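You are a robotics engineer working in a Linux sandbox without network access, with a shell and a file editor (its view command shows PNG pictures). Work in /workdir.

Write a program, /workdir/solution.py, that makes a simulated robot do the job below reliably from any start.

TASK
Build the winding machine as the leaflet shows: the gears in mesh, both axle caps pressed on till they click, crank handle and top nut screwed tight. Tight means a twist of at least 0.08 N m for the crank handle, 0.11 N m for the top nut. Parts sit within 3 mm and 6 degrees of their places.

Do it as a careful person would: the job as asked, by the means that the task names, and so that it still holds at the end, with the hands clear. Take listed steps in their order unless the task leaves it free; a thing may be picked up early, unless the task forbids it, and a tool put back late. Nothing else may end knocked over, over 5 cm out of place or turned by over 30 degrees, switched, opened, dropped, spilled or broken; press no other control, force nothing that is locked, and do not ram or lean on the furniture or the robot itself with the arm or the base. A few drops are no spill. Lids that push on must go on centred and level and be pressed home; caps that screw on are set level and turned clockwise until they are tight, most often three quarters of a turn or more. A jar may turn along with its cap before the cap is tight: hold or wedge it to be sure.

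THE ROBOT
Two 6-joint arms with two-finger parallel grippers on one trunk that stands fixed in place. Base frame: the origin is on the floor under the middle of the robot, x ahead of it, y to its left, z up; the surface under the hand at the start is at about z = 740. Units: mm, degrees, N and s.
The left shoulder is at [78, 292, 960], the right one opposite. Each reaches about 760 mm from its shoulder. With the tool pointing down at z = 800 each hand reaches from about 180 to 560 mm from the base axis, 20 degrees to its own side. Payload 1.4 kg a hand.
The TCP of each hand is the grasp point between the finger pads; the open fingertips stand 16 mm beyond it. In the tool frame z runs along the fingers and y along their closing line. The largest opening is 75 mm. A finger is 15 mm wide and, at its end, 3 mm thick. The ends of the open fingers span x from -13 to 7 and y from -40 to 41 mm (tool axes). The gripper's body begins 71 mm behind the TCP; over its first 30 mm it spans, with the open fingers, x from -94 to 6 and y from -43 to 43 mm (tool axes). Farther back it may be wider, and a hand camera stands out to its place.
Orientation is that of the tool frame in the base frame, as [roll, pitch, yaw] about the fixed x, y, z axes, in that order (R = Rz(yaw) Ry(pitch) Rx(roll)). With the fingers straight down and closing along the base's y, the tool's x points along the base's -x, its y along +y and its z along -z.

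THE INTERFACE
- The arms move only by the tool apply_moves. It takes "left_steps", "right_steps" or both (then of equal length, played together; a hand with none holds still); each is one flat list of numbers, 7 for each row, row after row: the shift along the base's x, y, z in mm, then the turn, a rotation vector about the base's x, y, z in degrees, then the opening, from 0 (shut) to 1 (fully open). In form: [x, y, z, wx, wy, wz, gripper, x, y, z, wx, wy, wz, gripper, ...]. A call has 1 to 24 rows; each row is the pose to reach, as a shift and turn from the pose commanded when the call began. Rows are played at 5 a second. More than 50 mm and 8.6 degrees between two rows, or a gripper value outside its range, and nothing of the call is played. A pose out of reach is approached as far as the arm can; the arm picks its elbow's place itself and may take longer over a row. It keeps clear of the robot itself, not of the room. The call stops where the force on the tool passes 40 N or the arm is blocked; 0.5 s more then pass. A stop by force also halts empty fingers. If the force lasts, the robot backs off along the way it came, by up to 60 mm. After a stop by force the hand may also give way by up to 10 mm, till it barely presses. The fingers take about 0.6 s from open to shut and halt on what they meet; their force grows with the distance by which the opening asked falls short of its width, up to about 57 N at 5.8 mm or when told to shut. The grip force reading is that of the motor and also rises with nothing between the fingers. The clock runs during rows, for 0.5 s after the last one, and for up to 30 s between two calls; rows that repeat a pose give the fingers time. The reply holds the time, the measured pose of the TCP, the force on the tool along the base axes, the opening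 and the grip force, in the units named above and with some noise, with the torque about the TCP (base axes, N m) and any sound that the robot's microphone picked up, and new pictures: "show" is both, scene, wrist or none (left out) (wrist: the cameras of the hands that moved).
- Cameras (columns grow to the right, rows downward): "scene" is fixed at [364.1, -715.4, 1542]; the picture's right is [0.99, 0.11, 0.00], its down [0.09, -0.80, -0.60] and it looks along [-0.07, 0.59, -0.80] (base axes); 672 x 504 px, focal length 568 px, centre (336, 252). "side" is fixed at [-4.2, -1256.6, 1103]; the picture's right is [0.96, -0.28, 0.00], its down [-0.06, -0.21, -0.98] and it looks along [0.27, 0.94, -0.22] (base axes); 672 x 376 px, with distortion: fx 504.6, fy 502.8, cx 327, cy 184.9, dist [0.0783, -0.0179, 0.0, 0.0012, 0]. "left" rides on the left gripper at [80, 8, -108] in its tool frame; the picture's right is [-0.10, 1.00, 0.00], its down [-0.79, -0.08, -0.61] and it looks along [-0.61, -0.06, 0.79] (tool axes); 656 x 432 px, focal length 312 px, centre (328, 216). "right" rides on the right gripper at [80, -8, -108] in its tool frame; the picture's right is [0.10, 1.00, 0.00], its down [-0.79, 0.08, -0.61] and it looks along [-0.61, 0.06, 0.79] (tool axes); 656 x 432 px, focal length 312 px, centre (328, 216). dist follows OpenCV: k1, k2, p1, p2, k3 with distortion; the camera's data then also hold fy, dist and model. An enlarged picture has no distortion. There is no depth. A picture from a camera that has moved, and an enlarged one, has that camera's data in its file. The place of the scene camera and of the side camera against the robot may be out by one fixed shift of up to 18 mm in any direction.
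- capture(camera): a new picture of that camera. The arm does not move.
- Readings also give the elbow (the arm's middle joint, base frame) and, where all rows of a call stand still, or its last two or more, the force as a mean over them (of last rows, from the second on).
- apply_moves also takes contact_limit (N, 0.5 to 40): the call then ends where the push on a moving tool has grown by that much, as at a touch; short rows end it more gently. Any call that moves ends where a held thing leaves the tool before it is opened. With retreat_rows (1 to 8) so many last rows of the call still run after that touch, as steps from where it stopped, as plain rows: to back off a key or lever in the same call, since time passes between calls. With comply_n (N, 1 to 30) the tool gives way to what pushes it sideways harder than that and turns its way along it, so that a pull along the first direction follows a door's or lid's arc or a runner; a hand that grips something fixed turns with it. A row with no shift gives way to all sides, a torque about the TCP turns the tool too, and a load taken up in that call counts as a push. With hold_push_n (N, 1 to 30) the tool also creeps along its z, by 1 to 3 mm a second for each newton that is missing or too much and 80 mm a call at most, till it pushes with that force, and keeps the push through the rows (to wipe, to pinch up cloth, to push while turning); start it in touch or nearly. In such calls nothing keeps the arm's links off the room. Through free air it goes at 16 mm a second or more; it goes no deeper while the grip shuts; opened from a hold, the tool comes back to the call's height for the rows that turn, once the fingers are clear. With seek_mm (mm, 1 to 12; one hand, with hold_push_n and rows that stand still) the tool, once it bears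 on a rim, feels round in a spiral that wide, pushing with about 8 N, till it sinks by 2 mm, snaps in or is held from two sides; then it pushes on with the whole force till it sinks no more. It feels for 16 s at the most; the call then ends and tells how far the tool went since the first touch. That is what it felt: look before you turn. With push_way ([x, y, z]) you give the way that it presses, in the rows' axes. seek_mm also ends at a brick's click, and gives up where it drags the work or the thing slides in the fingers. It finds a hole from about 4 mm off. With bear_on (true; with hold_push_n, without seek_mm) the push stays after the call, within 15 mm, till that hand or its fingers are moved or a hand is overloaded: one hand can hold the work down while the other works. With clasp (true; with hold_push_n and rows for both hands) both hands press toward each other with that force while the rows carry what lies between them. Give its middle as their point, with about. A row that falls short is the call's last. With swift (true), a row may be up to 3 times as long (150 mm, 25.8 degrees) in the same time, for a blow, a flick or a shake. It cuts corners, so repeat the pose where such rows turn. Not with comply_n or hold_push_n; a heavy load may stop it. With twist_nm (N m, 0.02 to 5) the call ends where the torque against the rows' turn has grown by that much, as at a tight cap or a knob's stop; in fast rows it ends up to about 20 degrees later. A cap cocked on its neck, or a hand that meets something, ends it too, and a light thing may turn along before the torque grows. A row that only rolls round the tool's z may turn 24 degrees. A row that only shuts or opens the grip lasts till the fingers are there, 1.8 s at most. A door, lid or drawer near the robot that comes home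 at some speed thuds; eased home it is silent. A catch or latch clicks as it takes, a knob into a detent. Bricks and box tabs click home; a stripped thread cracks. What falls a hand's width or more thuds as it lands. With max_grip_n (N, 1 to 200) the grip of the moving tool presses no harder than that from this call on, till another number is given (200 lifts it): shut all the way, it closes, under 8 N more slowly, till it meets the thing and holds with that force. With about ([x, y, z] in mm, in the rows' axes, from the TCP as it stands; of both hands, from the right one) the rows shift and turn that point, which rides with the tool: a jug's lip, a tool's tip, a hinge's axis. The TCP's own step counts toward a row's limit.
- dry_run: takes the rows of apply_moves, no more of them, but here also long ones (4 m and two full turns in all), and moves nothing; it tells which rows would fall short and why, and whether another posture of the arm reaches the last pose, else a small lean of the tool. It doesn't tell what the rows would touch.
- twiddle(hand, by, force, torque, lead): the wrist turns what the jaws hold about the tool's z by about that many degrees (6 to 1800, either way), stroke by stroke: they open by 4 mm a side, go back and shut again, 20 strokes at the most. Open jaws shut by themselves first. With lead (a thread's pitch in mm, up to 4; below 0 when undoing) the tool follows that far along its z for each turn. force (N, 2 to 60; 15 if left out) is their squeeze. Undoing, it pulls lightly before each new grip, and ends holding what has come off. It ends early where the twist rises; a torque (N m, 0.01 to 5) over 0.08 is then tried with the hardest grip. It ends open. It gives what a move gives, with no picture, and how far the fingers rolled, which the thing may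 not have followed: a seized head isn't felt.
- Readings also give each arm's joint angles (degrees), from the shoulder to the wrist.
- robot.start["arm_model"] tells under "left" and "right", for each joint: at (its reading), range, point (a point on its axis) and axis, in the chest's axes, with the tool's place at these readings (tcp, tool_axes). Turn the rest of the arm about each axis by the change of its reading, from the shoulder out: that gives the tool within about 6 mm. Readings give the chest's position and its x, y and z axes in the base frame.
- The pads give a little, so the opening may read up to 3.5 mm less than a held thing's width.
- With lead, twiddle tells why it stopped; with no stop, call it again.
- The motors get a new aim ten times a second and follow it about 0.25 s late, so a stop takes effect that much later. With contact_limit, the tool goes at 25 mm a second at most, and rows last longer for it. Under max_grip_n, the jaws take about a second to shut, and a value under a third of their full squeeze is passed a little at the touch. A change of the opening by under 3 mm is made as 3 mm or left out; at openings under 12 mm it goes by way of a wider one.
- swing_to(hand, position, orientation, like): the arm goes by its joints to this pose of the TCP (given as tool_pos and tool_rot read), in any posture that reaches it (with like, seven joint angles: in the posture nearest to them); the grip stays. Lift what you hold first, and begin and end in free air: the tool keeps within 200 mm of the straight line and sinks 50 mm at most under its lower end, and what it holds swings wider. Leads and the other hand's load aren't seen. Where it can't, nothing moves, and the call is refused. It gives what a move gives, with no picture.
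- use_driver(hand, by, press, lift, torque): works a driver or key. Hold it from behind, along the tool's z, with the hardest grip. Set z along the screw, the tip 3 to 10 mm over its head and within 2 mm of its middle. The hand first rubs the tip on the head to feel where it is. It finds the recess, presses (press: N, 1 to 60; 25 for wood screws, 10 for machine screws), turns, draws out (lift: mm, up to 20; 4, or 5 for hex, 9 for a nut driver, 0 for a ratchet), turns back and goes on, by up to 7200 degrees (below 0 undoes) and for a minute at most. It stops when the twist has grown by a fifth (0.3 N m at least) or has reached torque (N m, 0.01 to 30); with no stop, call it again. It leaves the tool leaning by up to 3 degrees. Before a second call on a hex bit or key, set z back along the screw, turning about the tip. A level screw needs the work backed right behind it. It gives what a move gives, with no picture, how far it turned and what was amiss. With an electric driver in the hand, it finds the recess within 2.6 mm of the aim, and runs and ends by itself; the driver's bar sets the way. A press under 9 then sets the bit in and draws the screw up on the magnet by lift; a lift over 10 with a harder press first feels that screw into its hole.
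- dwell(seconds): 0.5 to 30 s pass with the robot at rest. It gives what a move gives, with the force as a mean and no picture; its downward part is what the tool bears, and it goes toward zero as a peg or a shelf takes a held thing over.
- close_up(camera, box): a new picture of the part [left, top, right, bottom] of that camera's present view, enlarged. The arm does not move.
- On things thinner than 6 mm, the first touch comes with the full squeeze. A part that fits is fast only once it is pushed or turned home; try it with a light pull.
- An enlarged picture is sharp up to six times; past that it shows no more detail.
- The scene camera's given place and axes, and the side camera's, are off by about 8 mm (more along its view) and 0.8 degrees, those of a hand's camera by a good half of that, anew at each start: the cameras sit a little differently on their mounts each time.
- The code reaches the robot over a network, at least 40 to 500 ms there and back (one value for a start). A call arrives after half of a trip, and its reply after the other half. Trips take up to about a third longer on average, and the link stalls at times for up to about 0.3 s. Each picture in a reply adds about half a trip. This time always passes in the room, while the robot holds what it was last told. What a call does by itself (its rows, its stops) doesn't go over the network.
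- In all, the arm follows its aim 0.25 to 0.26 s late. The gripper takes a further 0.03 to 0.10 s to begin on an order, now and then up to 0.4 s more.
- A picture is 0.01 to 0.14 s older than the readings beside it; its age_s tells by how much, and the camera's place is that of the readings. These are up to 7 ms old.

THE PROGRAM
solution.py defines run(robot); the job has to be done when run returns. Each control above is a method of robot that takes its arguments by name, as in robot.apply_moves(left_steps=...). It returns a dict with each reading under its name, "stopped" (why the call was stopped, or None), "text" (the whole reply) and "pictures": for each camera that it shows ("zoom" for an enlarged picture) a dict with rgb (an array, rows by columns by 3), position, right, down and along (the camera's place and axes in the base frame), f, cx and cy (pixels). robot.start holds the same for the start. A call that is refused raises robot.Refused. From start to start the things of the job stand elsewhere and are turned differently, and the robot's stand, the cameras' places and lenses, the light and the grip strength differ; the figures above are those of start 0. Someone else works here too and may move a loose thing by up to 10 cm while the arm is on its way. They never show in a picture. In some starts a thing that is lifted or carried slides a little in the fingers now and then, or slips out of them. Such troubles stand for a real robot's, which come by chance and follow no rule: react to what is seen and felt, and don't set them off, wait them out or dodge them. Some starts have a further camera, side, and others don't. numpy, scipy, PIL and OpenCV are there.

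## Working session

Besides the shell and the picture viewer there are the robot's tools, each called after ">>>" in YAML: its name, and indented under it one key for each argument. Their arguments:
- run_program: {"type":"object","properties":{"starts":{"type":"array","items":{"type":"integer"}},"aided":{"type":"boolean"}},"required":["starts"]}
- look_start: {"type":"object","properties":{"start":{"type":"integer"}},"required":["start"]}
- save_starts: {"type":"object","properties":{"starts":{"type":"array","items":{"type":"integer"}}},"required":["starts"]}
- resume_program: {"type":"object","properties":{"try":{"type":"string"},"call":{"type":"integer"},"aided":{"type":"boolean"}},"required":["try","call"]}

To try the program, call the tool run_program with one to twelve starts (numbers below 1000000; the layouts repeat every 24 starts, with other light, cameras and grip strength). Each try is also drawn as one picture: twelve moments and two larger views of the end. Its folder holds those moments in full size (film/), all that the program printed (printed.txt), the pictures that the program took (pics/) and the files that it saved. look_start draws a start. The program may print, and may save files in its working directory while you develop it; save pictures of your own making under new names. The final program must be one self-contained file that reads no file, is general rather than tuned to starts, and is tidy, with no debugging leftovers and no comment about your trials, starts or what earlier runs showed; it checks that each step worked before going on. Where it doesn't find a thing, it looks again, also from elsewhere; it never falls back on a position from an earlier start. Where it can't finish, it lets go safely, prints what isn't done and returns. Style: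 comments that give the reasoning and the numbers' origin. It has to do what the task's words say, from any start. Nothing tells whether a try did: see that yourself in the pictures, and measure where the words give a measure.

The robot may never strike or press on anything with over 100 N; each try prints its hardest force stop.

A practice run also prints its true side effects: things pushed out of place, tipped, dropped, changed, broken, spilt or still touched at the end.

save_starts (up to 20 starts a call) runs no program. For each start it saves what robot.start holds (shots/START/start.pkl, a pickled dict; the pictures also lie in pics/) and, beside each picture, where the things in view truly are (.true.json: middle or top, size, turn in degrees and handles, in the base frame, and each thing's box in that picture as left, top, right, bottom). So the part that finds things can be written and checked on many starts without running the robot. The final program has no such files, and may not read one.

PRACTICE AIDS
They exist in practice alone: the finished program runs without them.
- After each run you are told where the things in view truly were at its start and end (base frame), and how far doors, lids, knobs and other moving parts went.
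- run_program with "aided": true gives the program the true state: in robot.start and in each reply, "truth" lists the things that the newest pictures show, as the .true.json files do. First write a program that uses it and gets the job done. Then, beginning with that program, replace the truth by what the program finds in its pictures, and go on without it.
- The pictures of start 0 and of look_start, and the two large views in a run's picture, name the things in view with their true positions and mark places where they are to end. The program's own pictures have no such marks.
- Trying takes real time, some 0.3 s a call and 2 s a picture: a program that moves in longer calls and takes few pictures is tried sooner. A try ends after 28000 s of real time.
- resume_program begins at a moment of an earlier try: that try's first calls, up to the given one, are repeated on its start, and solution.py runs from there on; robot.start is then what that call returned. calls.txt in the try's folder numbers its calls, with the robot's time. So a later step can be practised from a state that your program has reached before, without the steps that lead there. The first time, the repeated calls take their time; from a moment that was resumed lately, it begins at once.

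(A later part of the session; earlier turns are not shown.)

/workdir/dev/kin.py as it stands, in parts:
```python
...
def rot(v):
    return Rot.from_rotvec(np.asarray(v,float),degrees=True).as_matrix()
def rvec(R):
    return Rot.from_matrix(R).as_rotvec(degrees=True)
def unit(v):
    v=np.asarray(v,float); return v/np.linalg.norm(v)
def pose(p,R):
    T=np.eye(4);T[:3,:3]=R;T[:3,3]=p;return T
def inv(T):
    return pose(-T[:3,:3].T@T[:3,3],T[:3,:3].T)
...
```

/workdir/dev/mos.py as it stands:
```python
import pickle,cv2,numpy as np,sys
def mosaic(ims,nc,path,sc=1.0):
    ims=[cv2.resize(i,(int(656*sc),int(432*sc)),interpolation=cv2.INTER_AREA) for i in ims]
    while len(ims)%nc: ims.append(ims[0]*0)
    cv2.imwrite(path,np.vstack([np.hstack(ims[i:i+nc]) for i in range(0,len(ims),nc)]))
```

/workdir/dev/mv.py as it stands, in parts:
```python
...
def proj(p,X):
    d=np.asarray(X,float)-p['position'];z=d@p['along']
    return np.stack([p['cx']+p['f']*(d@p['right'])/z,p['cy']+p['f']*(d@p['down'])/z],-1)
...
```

```bash
cd /workdir; python3 - <<'E'
import sys;sys.path.insert(0,'dev')
from mos import *
from mv import *
H=pickle.load(open('runs/008_start13/hyst.pkl','rb'))
pq=None
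for q,m,f,t in H[:30]:
    if pq is not None: print(m-pm,'|',m-q)
    pq,pm=q,m
L=pickle.load(open('runs/008_start13/log.pkl','rb'))
ims=[l['pic']['rgb'][::-1,::-1,::-1] for l in L if l['tag']=='z'][:5]+[l['pic']['rgb'][::-1,::-1,::-1] for l in L if l['tag']=='fingz'][:4]
mosaic(ims,3,'v/a.png')
E
```

```text
[ 0.48  0.08  0.02 -0.17  0.21 -0.02] | [-0.35 -1.16  0.98  0.63 -0.82  0.41]
[-0.02  0.03 -0.08 -0.25  0.04 -0.12] | [-0.27 -1.13  0.93  0.68 -0.84  1.  ]
[-0.51 -0.03 -0.11  0.64 -0.06  0.09] | [ 0.66  0.68  1.   -0.67  0.25  0.08]
[-0.16 -0.1   0.08  0.51 -0.16  0.04] | [ 0.59  0.51  0.9  -0.63  0.67  0.01]
[-0.1   0.06 -0.04 -0.02  0.   -0.1 ] | [ 0.35  0.63  0.77 -0.53  0.5   0.68]
[ 0.23 -0.05 -0.38 -0.03  0.87  1.53] | [-0.08  0.51  0.96 -0.19 -0.75 -0.69]
[ 0.08  0.09 -0.57  0.05 -0.14  0.07] | [-0.05  0.44  0.48  0.49  0.06 -0.58]
[-0.06 -0.04  0.04 -0.01 -0.1  -0.06] | [-0.08  0.39  0.52 -0.11  0.43 -0.24]
[ 0.89  0.08 -0.04 -1.97 -1.45 -0.62] | [-0.19 -0.24  0.1   0.93  0.79  1.  ]
[-0.04 -0.12  0.14 -0.27 -0.37 -0.14] | [-0.21 -0.39  0.29  0.1   1.02  1.02]
[ 0.01  0.05 -0.05  0.09 -0.11  0.11] | [-0.06 -0.49  0.21 -0.19  0.89 -0.73]
[-0.3  -0.02 -0.06  1.34  1.75  0.6 ] | [ 0.31  0.74 -0.08 -0.76 -0.74 -0.75]
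[-0.01  0.01 -0.02  0.9   0.57 -0.21] | [ 0.23  0.79  0.04 -0.64 -0.72  0.52]
[-0.05 -0.04  0.    0.92 -0.13 -0.05] | [ 0.17  0.93  0.12 -0.55 -0.28  1.  ]
[ 0.89  0.01  0.01  1.04 -1.06 -0.11] | [-0.08  0.51  0.06 -0.63  0.81  0.48]
[ 0.02  0.05 -0.05  0.06 -0.31  0.12] | [-0.11  0.28  0.33 -0.15  0.56  0.14]
[-0.02 -0.04  0.02 -0.06  0.11 -0.02] | [ 0.    0.14  0.45 -0.01  0.03  0.24]
[ 0.29  0.02  0.06 -0.03 -1.46 -2.11] | [-0.15 -0.06 -0.88  0.02  0.96  1.21]
[ 0.03 -0.03  0.3  -0.14 -0.62 -0.06] | [-0.22  0.13 -0.47  0.05  0.8   0.56]
[ 0.08  0.07 -0.08  0.11 -0.01 -0.02] | [-0.3   0.17 -0.67  0.62  0.35  0.96]
[-0.45 -0.09  0.03  0.34  2.58  0.05] | [ 0.49  0.61  0.54 -0.41 -0.95  0.15]
[-0.13 -0.01  0.03  0.41  0.25  0.06] | [ 0.24  0.6   0.57 -0.31 -1.   -0.3 ]
[-0.    0.05 -0.11  0.68  0.11  0.49] | [ 0.14  0.59  0.48 -0.38 -0.51 -0.76]
[0.15 0.32 0.11 0.31 0.6  1.95] | [ 0.07 -1.01  0.28 -0.67 -0.88 -0.9 ]
[ 0.5  -0.02  0.03 -0.11 -0.11  0.5 ] | [-0.09 -1.07  0.19 -0.15  0.12 -0.55]
[ 0.01  0.57 -0.16  0.02 -0.01  0.6 ] | [-0.17 -0.64 -0.04  0.85 -0.09 -0.52]
[-0.46 -0.11  0.02 -3.76 -1.14 -3.54] | [0.54 1.61 0.69 0.37 0.98 1.37]
[-0.17 -0.04  0.01 -0.8  -0.22 -0.97] | [0.51 1.25 0.91 0.51 0.9  0.66]
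[-0.08  0.03 -0.21 -0.37 -0.45  0.02] | [0.29 1.43 0.74 0.56 0.94 0.49]
```

View /workdir/v/a.png

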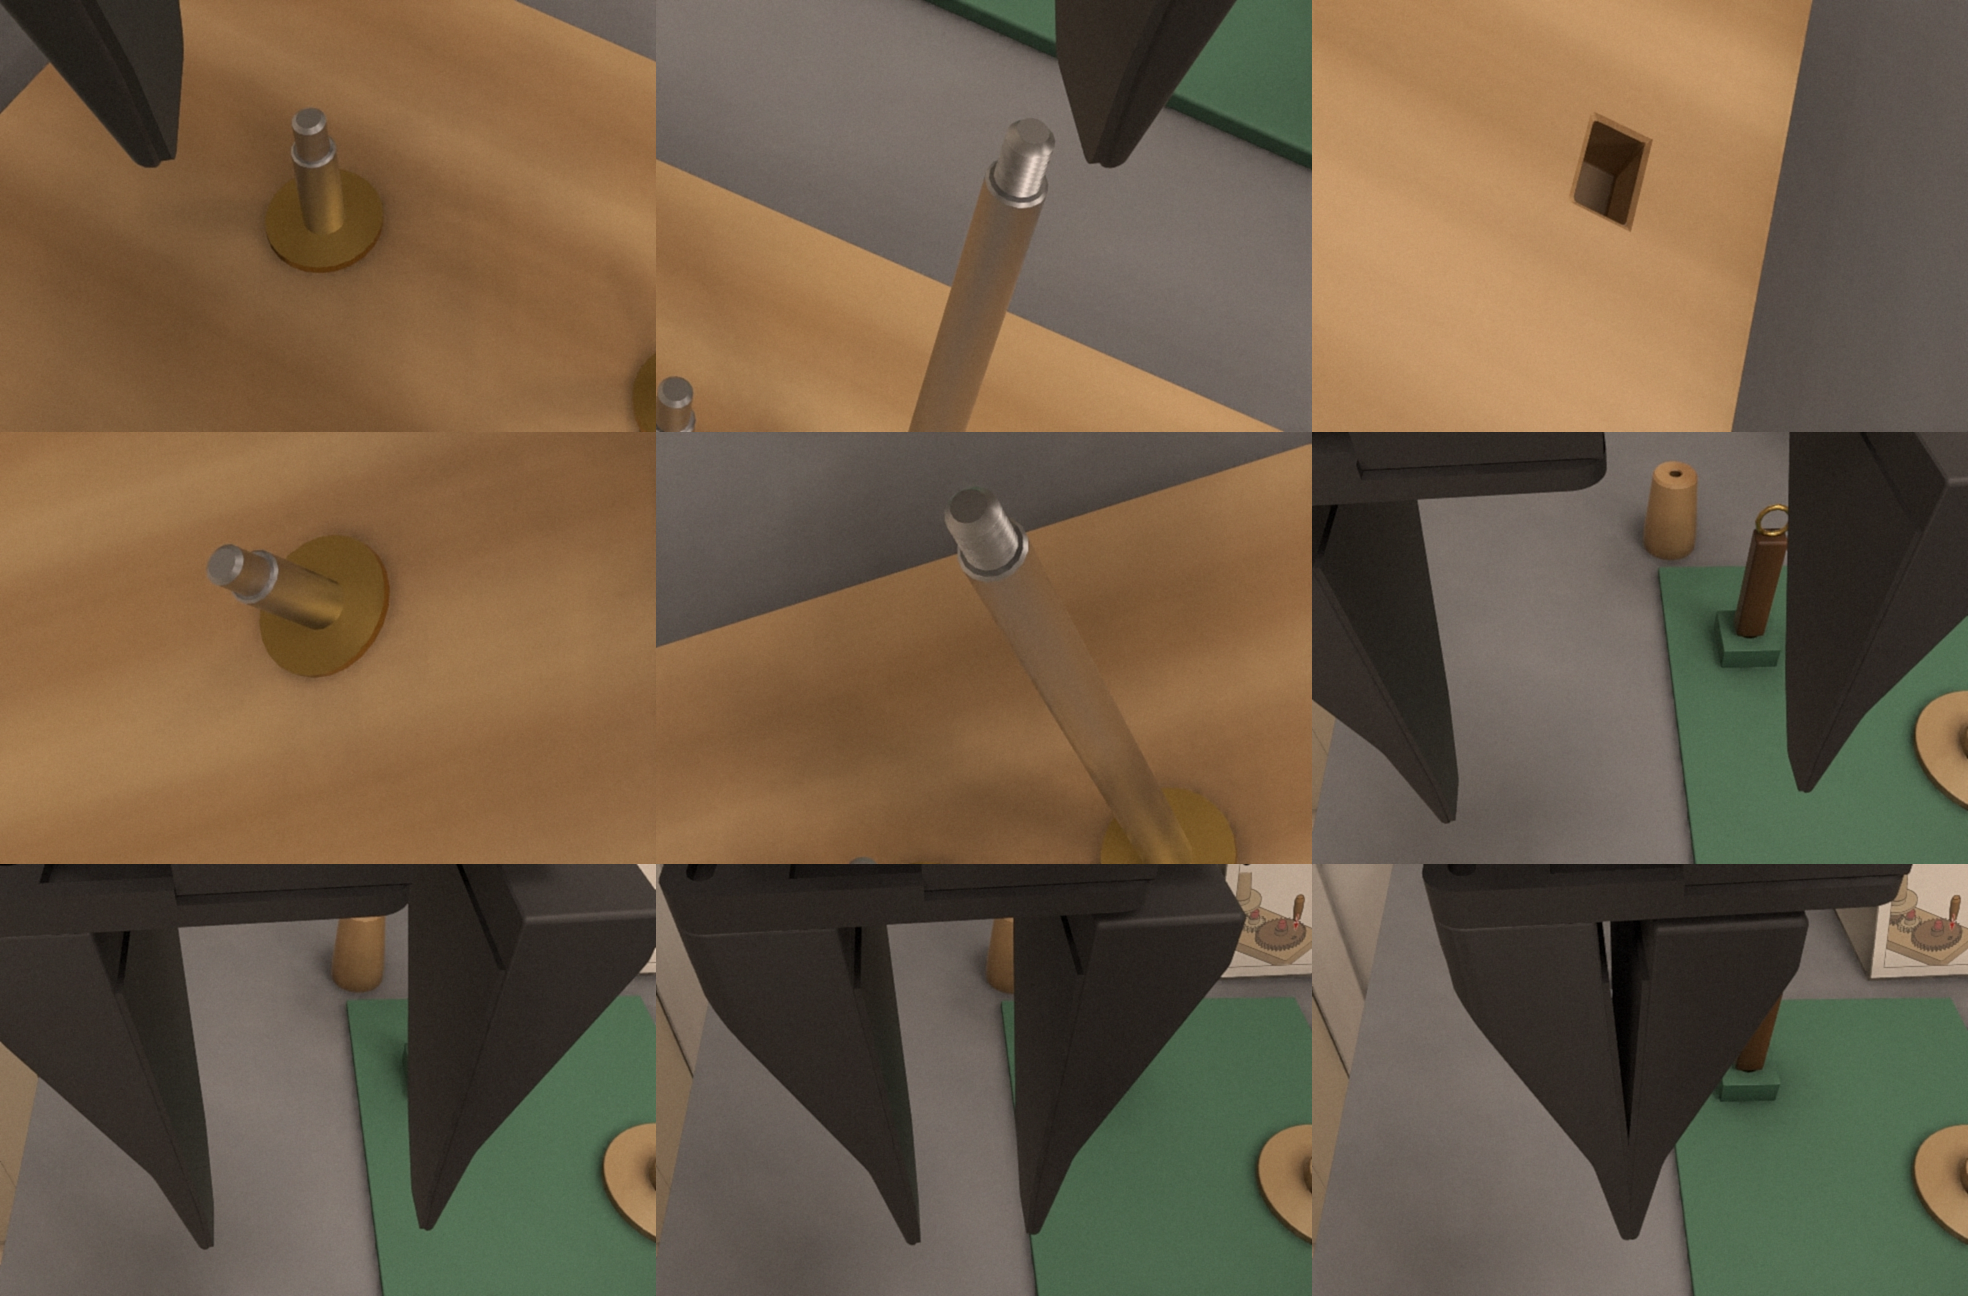

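```bash
cd /workdir; cat > dev/vis.py <<'E'
import cv2
from kin import *

def apply(T,P): return np.asarray(P,float)@T[:3,:3].T+T[:3,3]

class Lathe:
    """A round solid (or hole) about a vertical axis, from its (radius, height) profile."""
    def __init__(s,profile,at=(0,0),hole=False,skip=()):
        s.r,s.z=np.array(profile,float).T;s.at=np.array([at[0],at[1],0.]);s.hole=hole;s.skip=skip
    def inside(s,P,m):
        r=np.hypot(P[...,0]-s.at[0],P[...,1]-s.at[1]);z=P[...,2]
        rr=np.minimum(np.interp(z-m,s.z,s.r),np.interp(z+m,s.z,s.r)) if m>0 else np.maximum(np.interp(z-m,s.z,s.r),np.interp(z+m,s.z,s.r))
        return (r<rr-m)&(z>s.z[0]+m)&(z<s.z[-1]-m)
    def edges(s,eye,step):
        out=[]
        for i,(r,z) in enumerate(zip(s.r,s.z)):
            if r>0 and i not in s.skip:
                a=np.linspace(0,2*np.pi,int(np.clip(2*np.pi*r/step,16,160)),endpoint=False)
                c,n=np.cos(a),np.sin(a)
                out.append((np.c_[r*c,r*n,z+0*a]+s.at,np.c_[-n,c,0*a],('c',i)))
        e=eye-s.at;d,az=np.hypot(e[0],e[1]),np.arctan2(e[1],e[0])
        for i in range(len(s.r)-1):
            h=s.z[i+1]-s.z[i]
            if h<0.8*step or s.hole: continue
            k=(s.r[i+1]-s.r[i])/h
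            c=(s.r[i]+k*(e[2]-s.z[i]))/max(d,1e-6)
            if abs(c)<0.97:
                n=int(np.clip(h/step,1,40));t=(np.arange(n)+.5)/n*h
                for a in (az+np.arccos(c),az-np.arccos(c)):
                    v=np.array([k*np.cos(a),k*np.sin(a),1])
                    out.append((s.at+[s.r[i]*np.cos(a),s.r[i]*np.sin(a),s.z[i]]+t[:,None]*v,np.tile(unit(v),(n,1)),('l',i)))
        return out

class Prism:
    """An upright solid (or hole) whose outline is star-shaped about its middle."""
    def __init__(s,outline,z0,z1,at=(0,0),hole=False,posts=(),rims=(0,1)):
        s.o=np.array(outline,float);s.z=(z0,z1);s.at=np.array([at[0],at[1],0.]);s.hole=hole;s.posts=posts;s.rims=rims
        t=np.linspace(0,1,60,endpoint=False)[None,:,None]
        p=(s.o[:,None]*(1-t)+np.roll(s.o,-1,0)[:,None]*t).reshape(-1,2)
        s.table=np.interp(np.linspace(-np.pi,np.pi,2881),np.arctan2(p[:,1],p[:,0]),np.hypot(*p.T),period=2*np.pi)
    def inside(s,P,m):
        x,y,z=P[...,0]-s.at[0],P[...,1]-s.at[1],P[...,2]
        return (np.hypot(x,y)<s.table[np.rint((np.arctan2(y,x)/np.pi+1)*1440).astype(int)]-2*m)&(z>s.z[0]+m)&(z<s.z[1]-m)
    def edges(s,eye,step):
        d=np.roll(s.o,-1,0)-s.o;L=np.hypot(*d.T);n=np.clip(np.round(L/step),1,60).astype(int)
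        i=np.repeat(np.arange(len(n)),n);t=np.concatenate([(np.arange(k)+.5)/k for k in n])
        p=s.o[i]+t[:,None]*d[i];v=np.c_[d[i]/L[i,None],0*t]
        out=[(np.c_[p,s.z[k]+0*t]+s.at,v,('c',k)) for k in s.rims]
        h=s.z[1]-s.z[0];k=int(np.clip(h/step,1,30));z=s.z[0]+(np.arange(k)+.5)/k*h
        if len(s.posts):
            P=np.c_[np.repeat(s.o[list(s.posts)],k,0),np.tile(z,len(s.posts))]+s.at
            out.append((P,np.tile([0,0,1.],(len(P),1)),('l',0)))
        return out

class Shape:
    def __init__(s,*solids):
        s.solids=solids
        P=np.vstack([e[0] for b in solids for e in b.edges(np.array([1e3,0,0]),3)])
        s.lo,s.hi=P.min(0),P.max(0);s.mid=(s.lo+s.hi)/2;s.radius=np.linalg.norm(P-s.mid,axis=1).max()
        s.points=P
    def inside(s,P,m=0.12):
        out=np.all((P>s.lo-1)&(P<s.hi+1),-1);Q=P[out];hit=np.zeros(len(Q),bool)
        for b in s.solids:
            hit=hit&~b.inside(Q,-m) if b.hole else hit|b.inside(Q,m)
        out[out]=hit
        return out
    def hides(s,P,eye):
        """Which of the points (shape's frame) it hides from the eye."""
        d=eye-P;L=np.linalg.norm(d,axis=1);d=d/L[:,None]
        with np.errstate(divide='ignore',invalid='ignore'):
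            a,b=(s.lo-P)/d,(s.hi-P)/d
        t0=np.maximum(np.nanmax(np.minimum(a,b),1),0);t1=np.minimum(np.nanmin(np.maximum(a,b),1),L)
        k=t1>t0;out=np.zeros(len(P),bool)
        t=t0[k,None]+(t1-t0)[k,None]*np.linspace(0.05,1,28)**1.8
        out[k]=s.inside(P[k,None]+t[...,None]*d[k,None]).any(1)
        return out
    def edges(s,eye,step,ids=False):
        E=[(p,t,(j,)+tag) for j,b in enumerate(s.solids) for p,t,tag in b.edges(eye,step)]
        P,V=np.vstack([e[0] for e in E]),np.vstack([e[1] for e in E])
        k=~s.hides(P,eye)
        if ids: return P[k],V[k],np.array([str(e[2]) for e in E for _ in e[0]])[k]
        return P[k],V[k]

def rect(a,b): return [(a/2,-b/2),(a/2,b/2),(-a/2,b/2),(-a/2,-b/2)]

class Pic:
    def __init__(s,p):
        s.rgb=p['rgb'];s.f=p['f'];s.c=np.array([p['cx'],p['cy']])-0.5
        s.h,s.w=s.rgb.shape[:2];s.blur={};s.free=None
        R=np.array([p['right'],p['down'],p['along']]).T;u,_,v=np.linalg.svd(R)
        s.T=pose(p['position'],u@v)
    def px(s,P):
        return s.c+s.f*P[...,:2]/np.maximum(P[...,2:],1)
    def smooth(s,sg):
        if sg not in s.blur:
            g=np.log(cv2.GaussianBlur(s.rgb.astype(np.float32),(0,0),sg)+12)
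            s.blur[sg]=cv2.transform(g,np.array([[.33,.34,.33],[1.5,-1.5,0],[.5,.5,-1]],np.float32))
        return s.blur[sg]

def skew_jac(pic,P,n,pivot):
    """Pixels along n per mm of shift and per degree of turn about the pivot."""
    g=pic.f/P[:,2:]*np.c_[n,-(n*P[:,:2]).sum(1)/P[:,2]]
    return np.c_[g,np.cross(P-pivot,g)*np.pi/180]

def samples(shape,T,pic,others=(),spacing=7,ids=False):
    eye=inv(T)[:3,3];z=max(60,apply(T,shape.mid)[2])
    E=shape.edges(eye,max(0.7,spacing*z/pic.f),ids)
    P=apply(T,E[0]);u=pic.px(P)
    k=(P[:,2]>30)&(u[:,0]>3)&(u[:,0]<pic.w-4)&(u[:,1]>3)&(u[:,1]<pic.h-4)
    if pic.free is not None:
        k[k]=pic.free[u[k,1].astype(int),u[k,0].astype(int)]>0
    for o,To in others:
        I=inv(To);k[k]=~o.hides(apply(I,P[k]),I[:3,3])
    return [e[k] for e in E]

def normals(pic,P,V):
    t=V[:,:2]-P[:,:2]*V[:,2:]/P[:,2:];t/=np.linalg.norm(t,axis=1)[:,None]+1e-9
    return np.c_[-t[:,1],t[:,0]]

def search(pic,u,n,reach):
    """Edge strength along each normal."""
    sg=0.7 if reach<7 else 1.2 if reach<16 else 2.2
    d=np.arange(-np.ceil(reach/sg)*1.5-1,np.ceil(reach/sg)*1.5+2)*sg/1.5
    img=pic.smooth(sg);t=np.c_[n[:,1],-n[:,0]]*sg*2;v=0
    for k in (-1,0,1):
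        g=((u+k*t)[:,None]+d[None,:,None]*n[:,None]).astype(np.float32)
        v=v+cv2.remap(img,g[...,0],g[...,1],cv2.INTER_CUBIC if sg<1 else cv2.INTER_LINEAR,borderMode=cv2.BORDER_REPLICATE)
    return d[1:-1],np.linalg.norm(v[:,2:]-v[:,:-2],axis=2)/3

def peaks(d,g,keep=3):
    a,b,c=g[:,:-2],g[:,1:-1],g[:,2:]
    top=np.where((b>a)&(b>=c),b,0)
    off=d[1:-1]+(d[1]-d[0])*np.clip(.5*(a-c)/np.minimum(a-2*b+c,-1e-6),-.5,.5)
    i=np.argsort(-top,1)[:,:keep]
    return np.take_along_axis(off,i,1),np.take_along_axis(top,i,1)

def nudge(T,x,pivot):
    R=rot(x[3:]);return pose(pivot-R@pivot+x[:3],R)@T

def gap6(T,T0,mid):
    return np.r_[apply(T,mid)-apply(T0,mid),rvec(T[:3,:3]@T0[:3,:3].T)]

def fit(shape,T,pics,info,others=(),reach=(6,3,1.5,0.8),T0=None,mid=None):
    """Pose of the shape in the camera's frame from the edges in the pictures."""
    T0=T if T0 is None else T0;mid=shape.mid if mid is None else mid
    for mm in reach:
        pivot=apply(T,mid);J,D,G,S=[],[],[],[]
        for pic in pics:
            p,v=samples(shape,T,pic,others)
            if len(p)<3: continue
            P=apply(T,p);n=normals(pic,P,v@T[:3,:3].T)
            r=float(np.clip(mm*pic.f/max(60,np.median(P[:,2])),2.5,45))
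            off,g=peaks(*search(pic,pic.px(P),n,r))
            J.append(skew_jac(pic,P,n,pivot));D.append(off);G.append(g);S.append(np.full(len(p),r))
        if not J: return T,0.0,info,0
        J,D,G,S=np.vstack(J),np.vstack(D),np.vstack(G),np.concatenate(S)
        q=G**2/(G**2+0.035**2)*(0.5+0.5*G/(G.max(1)[:,None]+1e-9))
        x=np.zeros(6);x0=gap6(T,T0,mid)
        for k in (0.7,0.5,0.4,0.3,0.25,0.2,0.2):
            s=np.maximum(k*S,0.6)[:,None];e=D-(J@x)[:,None]
            w=q*np.exp(-.5*(e/s)**2);w/=w.sum(1)[:,None]+0.15
            w=w/(2*s)**2
            H=J.T@(J*w.sum(1)[:,None])+info
            x=np.linalg.solve(H,J.T@(w*D).sum(1)-info@x0)
        T=nudge(T,x,pivot)
    e=D-(J@x)[:,None];tol=np.maximum(0.9,0.25*S)[:,None]
    score=float((q*np.exp(-.5*(e/tol)**2)).max(1).mean())
    return T,score,H,len(J)

def prior(mm,deg): return np.diag(1/np.r_[np.broadcast_to(mm,3),np.broadcast_to(deg,3)].astype(float)**2)

def draw(pic,items,sc=1):
    im=cv2.resize(pic.rgb[:,:,::-1],None,fx=sc,fy=sc,interpolation=cv2.INTER_CUBIC).copy()
    for i,(sh,T) in enumerate(items):
        p,v=samples(sh,T,pic,[x for j,x in enumerate(items) if j!=i],spacing=5)
        for u in (pic.px(apply(T,p))+.5)*sc-.5:
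            cv2.circle(im,tuple(np.rint(u*16).astype(int)),10,[(255,255,0),(255,0,255),(0,255,255),(255,128,0)][i%4],-1,cv2.LINE_AA,4)
    return im
E
cat > dev/geo.py <<'E'
from vis import *
def mkbase(H=22,xs=(-40,2,80),xg=-115,wr=11,wh=1.5,sq=15,hs=(46,55),ht=(141,151)):
    S=[Prism(rect(290,130),0,H,posts=range(4)),Prism(rect(sq,sq),0,H,at=(xg,0),hole=True,rims=(1,))]
    for x,h in zip(xs,(ht,hs,hs)):
        S.append(Lathe([(wr,H),(wr,H+wh),(4,H+wh),(4,h[0]),(3,h[0]),(3,h[1]-1),(2,h[1])],at=(x,0)))
    return Shape(*S)
def board(H=6): return Shape(Prism(rect(220,280),0,H))
E
python3 - <<'E'
import sys;sys.path.insert(0,'dev')
from mos import *
from mv import *
from geo import *
L=pickle.load(open('runs/008_start13/log.pkl','rb'))
B=mkbase();W=pose([384,-54,740],rot([0,0,-1]))
ims=[]
import time
for l in [l for l in L if l['tag']=='base'][::4][:9]:
    p=Pic(l['pic']);T=inv(p.T)@W;t0=time.time()
    T2,sc,H,n=fit(B,T,[p],prior(20,5),reach=(25,15,8,4,2,1))
    print(sc,n,gap6(p.T@T2,W,B.mid),time.time()-t0)
    ims.append(draw(p,[(B,T2)]))
mosaic(ims,3,'v/a.png')
E
```

```text
0.6277736681916118 476 [ 1.21 -9.32 -6.75 -2.98 -3.06  1.62] 0.06625890731811523
0.5479415089380885 527 [ -0.31 -13.06  -3.1   -3.38  -3.58   1.54] 0.050806522369384766
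0.6178391392148391 443 [-3.52 -3.57 -3.   -0.27  0.18  1.44] 0.0522305965423584
0.6304083449020105 499 [ 4.05 -6.9  -3.32 -2.58 -3.75  2.56] 0.06524658203125
0.5708107499362656 499 [  0.4  -11.35  -5.28  -3.1   -4.2    1.96] 0.04779553413391113
0.6612564806293632 485 [ 0.33 -9.98 -2.28 -0.39 -1.95  1.09] 0.047501564025878906
0.7468319959895798 505 [-9.49 -2.39 -9.14 -0.71  0.18  1.61] 0.049612998962402344
0.7620512901314269 412 [-3.6   2.49 -8.44 -0.09  0.47  1.61] 0.047470808029174805
0.7568801607546239 470 [-7.88  4.93 -9.5  -0.25  0.58  1.05] 0.048340559005737305
```

View /workdir/v/a.png

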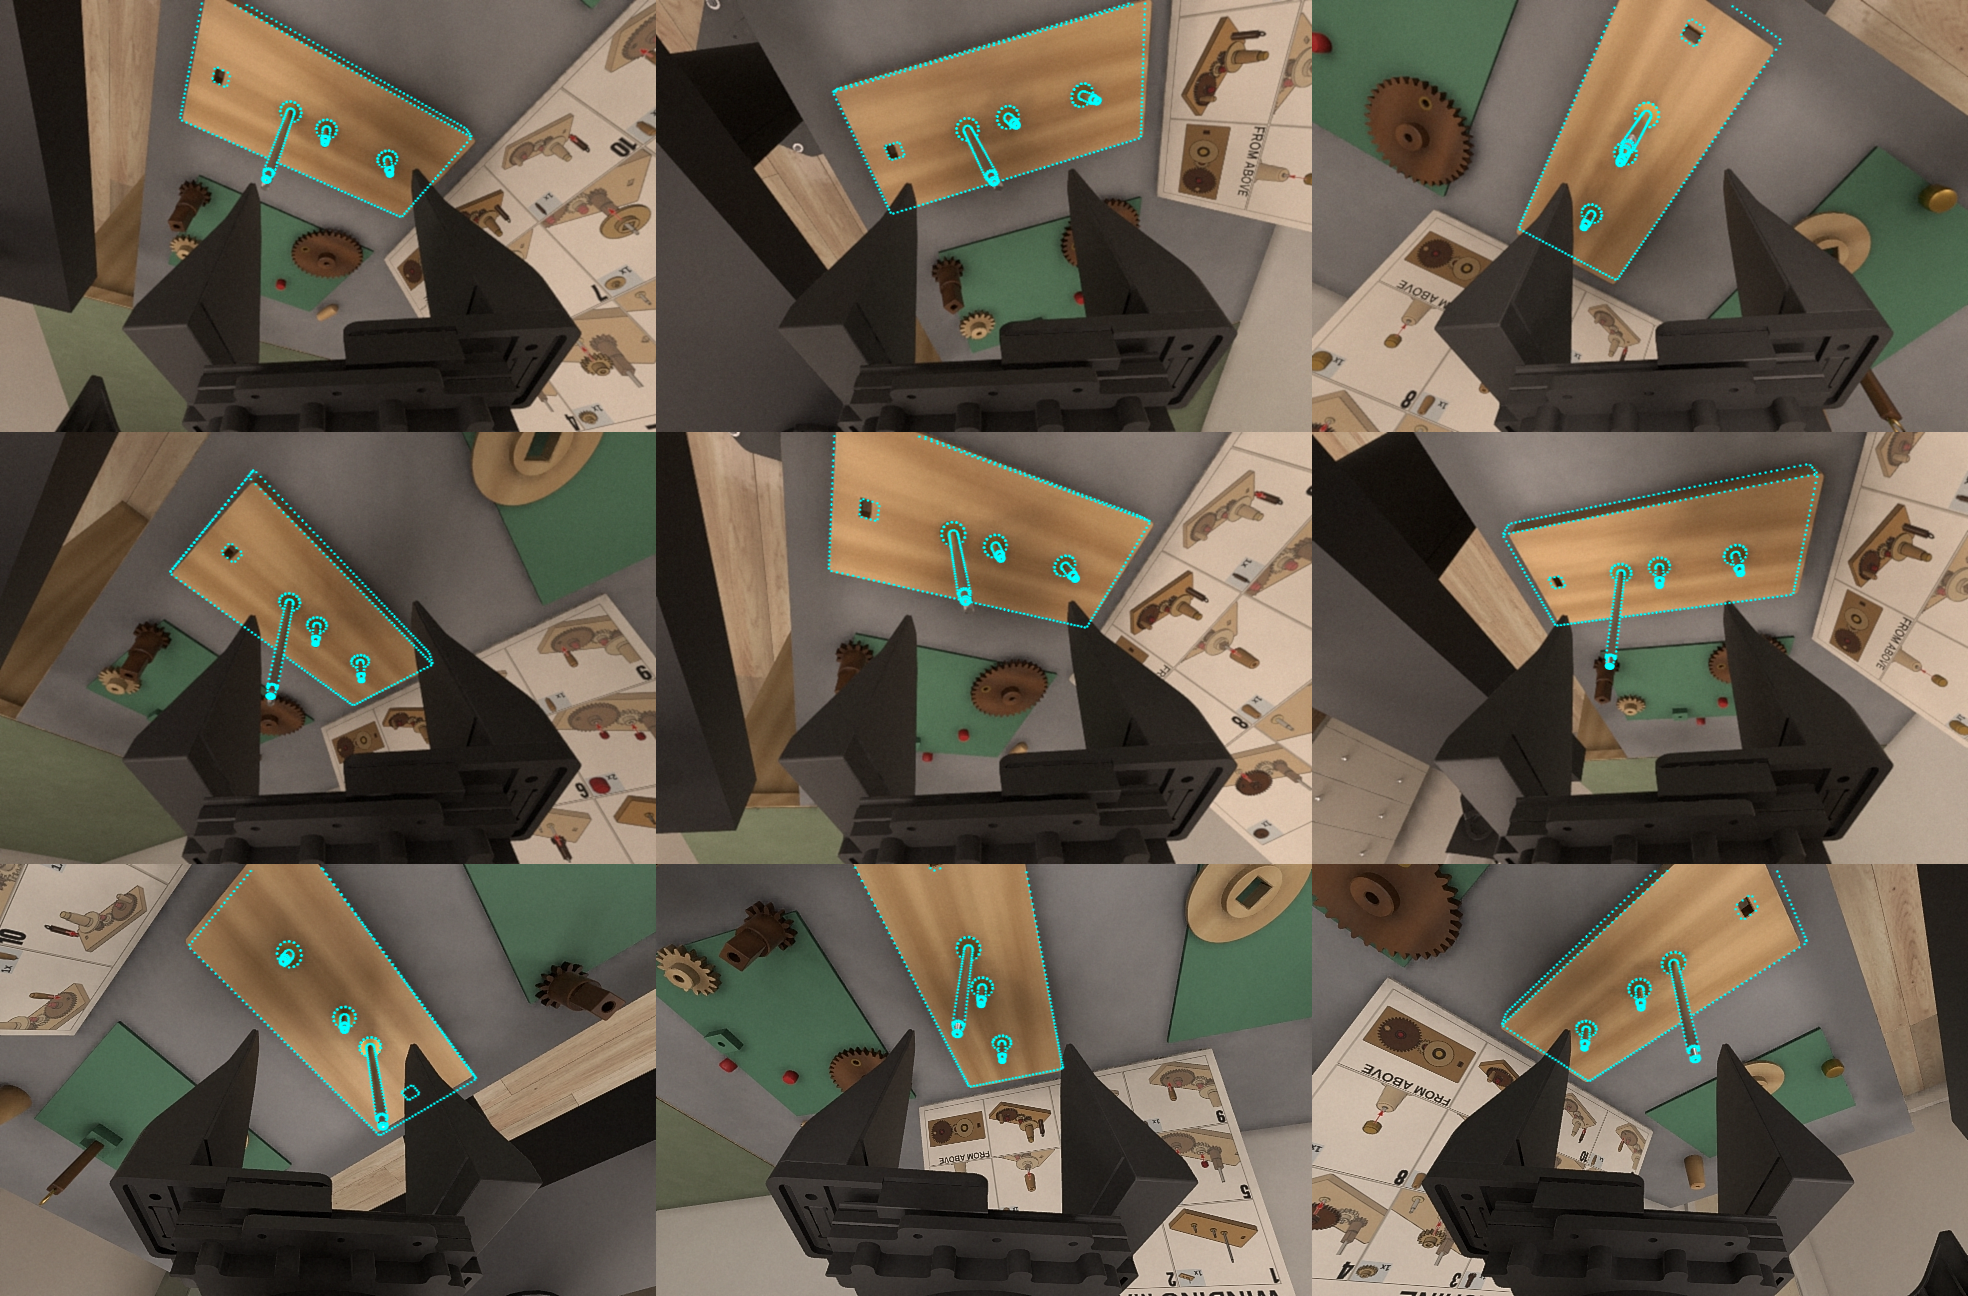

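```bash
cd /workdir; cat > dev/ba.py <<'E'
from geo import *
import pickle
np.set_printoptions(precision=2,suppress=True,linewidth=170)
def raw(shape,eye,step):
    E=[(p,t) for b in shape.solids for p,t,tag in b.edges(eye,step)]
    return np.vstack([e[0] for e in E]),np.vstack([e[1] for e in E])
def ba(mk,th,views,sig=3.0,reach=(3,2,1.5,1,.7,.5,.5),verbose=True,mask=None):
    """views: list of dict(T,pics,info,T0,others)"""
    keys=list(th);th0=dict(th);th=dict(th)
    for mm in reach:
        sh=mk(**th);shs=[mk(**{**th,k:th[k]+2e-4}) for k in keys];K=len(keys)
        A=np.diag([1/(sig.get(k,3) if isinstance(sig,dict) else sig)**2 for k in keys]);b=-A@np.array([th[k]-th0[k] for k in keys]);st=[]
        for v in views:
            T=v['T'];eye=inv(T)[:3,3];piv=apply(T,sh.mid);Js=[];Ws=[];Ds=[]
            for pic in v['pics']:
                z=max(60,piv[2]);step=max(.5,5*z/pic.f)
                p,t=raw(sh,eye,step);k=~sh.hides(p,eye);P=apply(T,p);u=pic.px(P)
                k&=(P[:,2]>30)&(u[:,0]>3)&(u[:,0]<pic.w-4)&(u[:,1]>3)&(u[:,1]<pic.h-4)
                if pic.free is not None: k[k]=pic.free[u[k,1].astype(int),u[k,0].astype(int)]>0
                for o,To in v.get('others',()):
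                    I=inv(To);k[k]=~o.hides(apply(I,P[k]),I[:3,3])
                if k.sum()<3: continue
                n=normals(pic,P[k],t[k]@T[:3,:3].T);J=skew_jac(pic,P[k],n,piv);Jg=[]
                for s2 in shs:
                    p2,_=raw(s2,eye,step)
                    Jg.append((J[:,:3]*((p2[k]-p[k])@T[:3,:3].T)).sum(1)/2e-4 if len(p2)==len(p) else np.zeros(k.sum()))
                r=float(np.clip(mm*pic.f/np.median(P[k,2]),2.5,45))
                D,G=peaks(*search(pic,u[k],n,r));q=G**2/(G**2+.035**2)*(0.5+0.5*G/(G.max(1)[:,None]+1e-9));s=max(.6,.45*r)
                w=q*np.exp(-.5*(D/s)**2);w/=w.sum(1)[:,None]+.15;w/=(2*max(.6,.2*r))**2
                Js.append(np.c_[J,np.array(Jg).T]);Ws.append(w.sum(1));Ds.append((w*D).sum(1))
            if not Js: st.append(None);continue
            J=np.vstack(Js);H=J.T@(J*np.concatenate(Ws)[:,None]);g=J.T@np.concatenate(Ds)
            H[:6,:6]+=v['info'];g[:6]-=v['info']@gap6(T,v['T0'],sh.mid)
            Hi=np.linalg.inv(H[:6,:6]);A+=H[6:,6:]-H[6:,:6]@Hi@H[:6,6:];b+=g[6:]-H[6:,:6]@Hi@g[:6];st.append((Hi,H[:6,6:],g[:6],piv))
        d=np.linalg.solve(A,b)
        for v,s in zip(views,st):
            if s: v['T']=nudge(v['T'],s[0]@(s[2]-s[1]@d),s[3])
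        th={k:th[k]+x for k,x in zip(keys,d)}
    if verbose: print(' '.join(f'{k}={th[k]:.2f}({s:.2f})' for k,s in zip(keys,np.sqrt(np.diag(np.linalg.inv(A))))))
    return th
def darkmask(pic,th=62):
    g=cv2.GaussianBlur(pic.rgb,(0,0),1.2).astype(float)
    m=((g.max(2)<th)&(g.max(2)-g.min(2)<0.3*g.max(2)+2)).astype(np.uint8)
    k=int(max(5,pic.f/311*5));m=cv2.morphologyEx(m,cv2.MORPH_OPEN,np.ones((k,k),np.uint8))
    pic.free=1-cv2.dilate(m,np.ones((9,9),np.uint8))
def groups(L):
    out=[]
    for l in L:
        if out and np.abs(out[-1][0]['pic']['position']-l['pic']['position']).max()<.6 and out[-1][0]['cam']==l['cam']: out[-1].append(l)
        else: out.append([l])
    return out
E
cat > t.py <<'E'
import sys;sys.path.insert(0,'dev')
from mos import *
from ba import *
L=pickle.load(open('runs/008_start13/log.pkl','rb'))
def mk(H,x1,x2,x3,xg,wr,wh,sq,s0,s1,t0,t1,r,rt,Lx,ch,cht):
    S=[Prism(rect(Lx,130),0,H,posts=range(4)),Prism(rect(sq,sq),0,H,at=(xg,0),hole=True,rims=(1,))]
    for x,h,c in zip((x1,x2,x3),((t0,t1),(s0,s1),(s0,s1)),(cht,ch,ch)):
        S.append(Lathe([(wr,H),(wr,H+wh),(r,H+wh),(r,h[0]),(rt,h[0]),(rt,h[1]-c),(rt-c,h[1])],at=(x,0)))
    return Shape(*S)
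th=dict(H=20,x1=-40,x2=2,x3=80,xg=-115,wr=11,wh=1.5,sq=13,s0=44,s1=53,t0=143,t1=152,r=4,rt=3,Lx=290,ch=.8,cht=1)
B=mk(**th);W=pose([384,-54,740],rot([0,0,-1]));V=[]
for g in groups([l for l in L if l['tag'] in('base','z')]):
    pics=[Pic(l['pic']) for l in g]
    for p in pics: darkmask(p)
    T0=inv(pics[0].T)@W
    T,sc,H,n=fit(B,T0,pics[:1],prior(20,5),reach=(25,15,8,4,2,1))
    V.append(dict(T=T,T0=T0,pics=pics,info=prior(20,5),g=g))
th=ba(mk,th,V,reach=(4,3,2,2,1.5,1.5,1,1))
B=mk(**th)
for v in V: v['T'],v['sc'],_,_=fit(B,v['T'],v['pics'],prior(20,5),reach=(8,4,2,1))
print(np.array([v['sc'] for v in V]))
th=ba(mk,th,V,reach=(1.5,1,1,.7,.5,.5,.4,.4))
B=mk(**th)
pickle.dump([(v['g'][0]['cam'],v['T'],v['pics'][0].T,v['g'][0]['read'],v['g'][0]['cmd'],v['sc']) for v in V],open('cal13.pkl','wb'))
mosaic([draw(p,[(B,v['T'])]) for v in V for p in v['pics'][1:]][3:9],3,'v/a.png')
E
python3 t.py
```

```text
H=19.25(0.13) x1=-44.04(0.05) x2=-1.65(0.04) x3=77.03(0.04) xg=-118.30(0.05) wr=11.00(0.01) wh=1.61(0.04) sq=10.32(0.04) s0=43.13(0.14) s1=52.20(0.14) t0=140.26(0.18) t1=149.30(0.18) r=3.78(0.01) rt=2.94(0.01) Lx=293.51(0.10) ch=0.21(0.02) cht=0.62(0.02)
[0.7  0.78 0.77 0.76 0.64 0.76 0.76 0.78 0.67 0.75 0.73 0.69 0.63 0.76 0.75 0.76 0.58 0.78 0.74 0.77 0.64 0.75 0.65 0.8  0.81 0.71 0.65 0.82 0.82 0.81 0.65 0.78 0.82
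 0.79 0.73 0.82 0.81 0.82 0.77 0.79 0.74 0.81 0.71 0.81]
H=19.38(0.12) x1=-45.49(0.03) x2=-3.00(0.02) x3=75.51(0.03) xg=-118.90(0.03) wr=10.97(0.01) wh=1.93(0.02) sq=9.65(0.02) s0=43.40(0.13) s1=52.13(0.13) t0=138.91(0.15) t1=148.00(0.15) r=3.95(0.00) rt=2.97(0.00) Lx=291.08(0.07) ch=0.03(0.01) cht=0.69(0.01)
```

View /workdir/v/a.png

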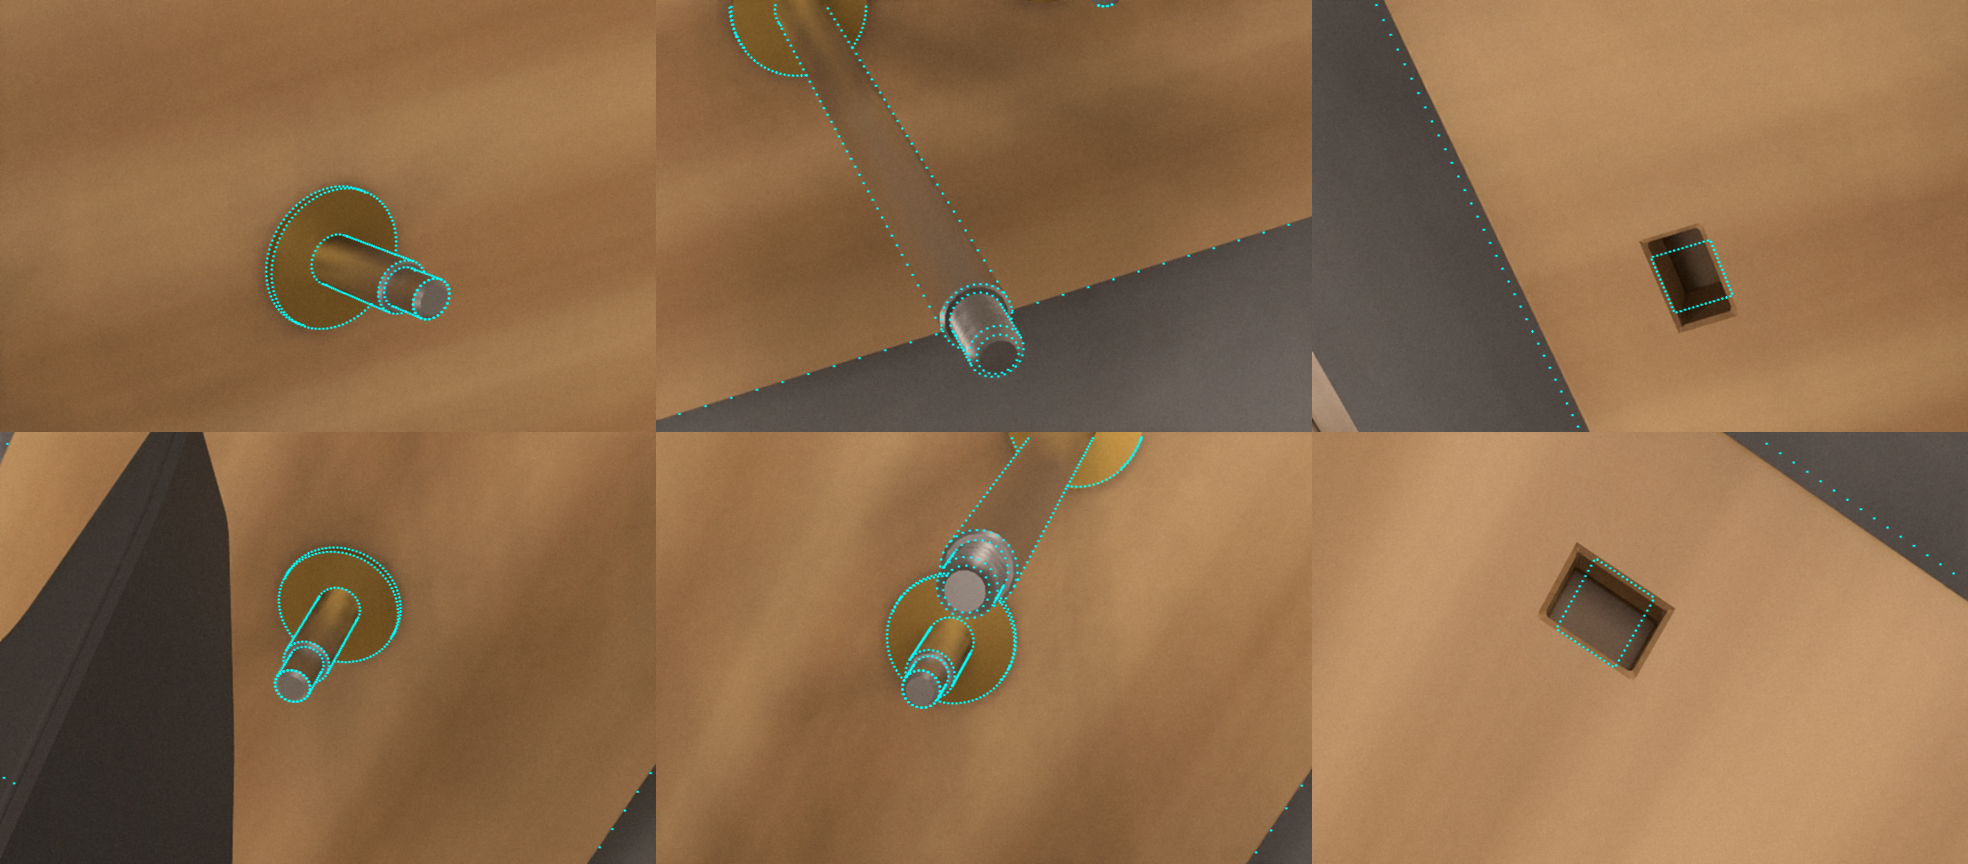

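```bash
cd /workdir; cat > t.py <<'E'
import sys;sys.path.insert(0,'dev')
from mos import *
from ba import *
L=pickle.load(open('runs/008_start13/log.pkl','rb'))
def mk(H,x1,x2,x3,xg,wr,wh,sa,sb,sc,s0,s1,t0,t1,r,rt,Lx,Ly,ch,cht,c2):
    S=[Prism(rect(Lx,Ly),0,H,posts=range(4)),Prism(rect(sa,sb),0,H-sc,at=(xg,0),hole=True,rims=(1,)),Prism(rect(sa+2*sc,sb+2*sc),H-sc-.3,H,at=(xg,0),hole=True,rims=(1,))]
    for x,h,c in zip((x1,x2,x3),((t0,t1),(s0,s1),(s0,s1)),(cht,ch,ch)):
        S.append(Lathe([(wr,H),(wr,H+wh),(r,H+wh),(r,h[0]-c2),(r-c2,h[0]),(rt,h[0]),(rt,h[1]-c),(rt-c,h[1])],at=(x,0),skip=(4,5)))
    return Shape(*S)
th=dict(H=22,x1=-47,x2=-4.5,x3=74,xg=-120,wr=11,wh=2,sa=10.4,sb=14.4,sc=1,s0=46,s1=55,t0=142,t1=151,r=4,rt=3,Lx=290,Ly=130,ch=.8,cht=.8,c2=.5)
B=mk(**th);W=pose([384,-54,740],rot([0,0,-1]));V=[]
for g in groups([l for l in L if l['tag'] in('base','z')]):
    pics=[Pic(l['pic']) for l in g]
    for p in pics: darkmask(p,52)
    T0=inv(pics[0].T)@W
    T,sc,H,n=fit(B,T0,pics[:1],prior(20,5),reach=(25,15,8,4,2,1))
    V.append(dict(T=T,T0=T0,pics=pics,info=prior(20,5),g=g))
sig=dict(Lx=.01,Ly=.01,t1=.01)
for i in range(2):
  th=ba(mk,th,V,sig,reach=(3,2,2,1.5,1.5,1,1,1,.7,.7))
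  B=mk(**th)
  for v in V: v['T'],v['sc'],_,_=fit(B,v['T'],v['pics'],prior(20,5),reach=(8,4,2,1))
print(np.array([v['sc'] for v in V]))
th=ba(mk,th,V,dict(Lx=.01,t1=.01),reach=(1.5,1,1,.7,.5,.5,.4,.4,.3,.3))
B=mk(**th)
pickle.dump([(v['g'][0]['cam'],v['T'],v['pics'][0].T,v['g'][0]['read'],v['g'][0]['cmd'],v['sc']) for v in V],open('cal13.pkl','wb'))
mosaic([draw(p,[(B,v['T'])]) for v in V for p in v['pics'][1:]][3:9],3,'v/a.png')
E
python3 t.py
```

```text
H=21.01(0.05) x1=-45.84(0.03) x2=-3.42(0.03) x3=75.11(0.03) xg=-119.94(0.02) wr=10.98(0.01) wh=1.91(0.03) sa=8.36(0.02) sb=14.29(0.03) sc=0.04(0.01) s0=45.99(1.73) s1=53.90(0.05) t0=141.72(1.73) t1=150.99(0.01) r=3.89(0.01) rt=2.92(0.01) Lx=290.01(0.01) Ly=129.98(0.01) ch=0.05(0.02) cht=0.86(0.02) c2=0.79(1.73)
H=20.90(0.05) x1=-45.86(0.03) x2=-3.41(0.03) x3=75.12(0.03) xg=-119.94(0.02) wr=10.98(0.01) wh=1.93(0.03) sa=8.35(0.02) sb=14.28(0.03) sc=0.04(0.01) s0=45.90(1.73) s1=53.79(0.05) t0=141.78(1.73) t1=150.97(0.01) r=3.89(0.01) rt=2.91(0.01) Lx=290.03(0.01) Ly=129.97(0.01) ch=0.03(0.02) cht=0.88(0.02) c2=0.82(1.73)
[0.81 0.79 0.8  0.8  0.77 0.81 0.8  0.81 0.78 0.79 0.76 0.74 0.82 0.81 0.82 0.8  0.78 0.81 0.77 0.75 0.81 0.82 0.85 0.86 0.85 0.81 0.68 0.84 0.84 0.86 0.82 0.83 0.88
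 0.83 0.8  0.86 0.85 0.85 0.83 0.84 0.85 0.83 0.86 0.85]
H=20.93(0.04) x1=-45.92(0.03) x2=-3.47(0.02) x3=75.04(0.02) xg=-119.97(0.01) wr=10.97(0.01) wh=1.99(0.02) sa=8.39(0.02) sb=14.33(0.02) sc=0.03(0.01) s0=45.99(1.73) s1=53.82(0.04) t0=141.56(1.73) t1=150.96(0.01) r=3.95(0.00) rt=2.96(0.01) Lx=290.03(0.01) Ly=129.75(0.03) ch=0.02(0.01) cht=0.99(0.01) c2=0.95(1.73)
```

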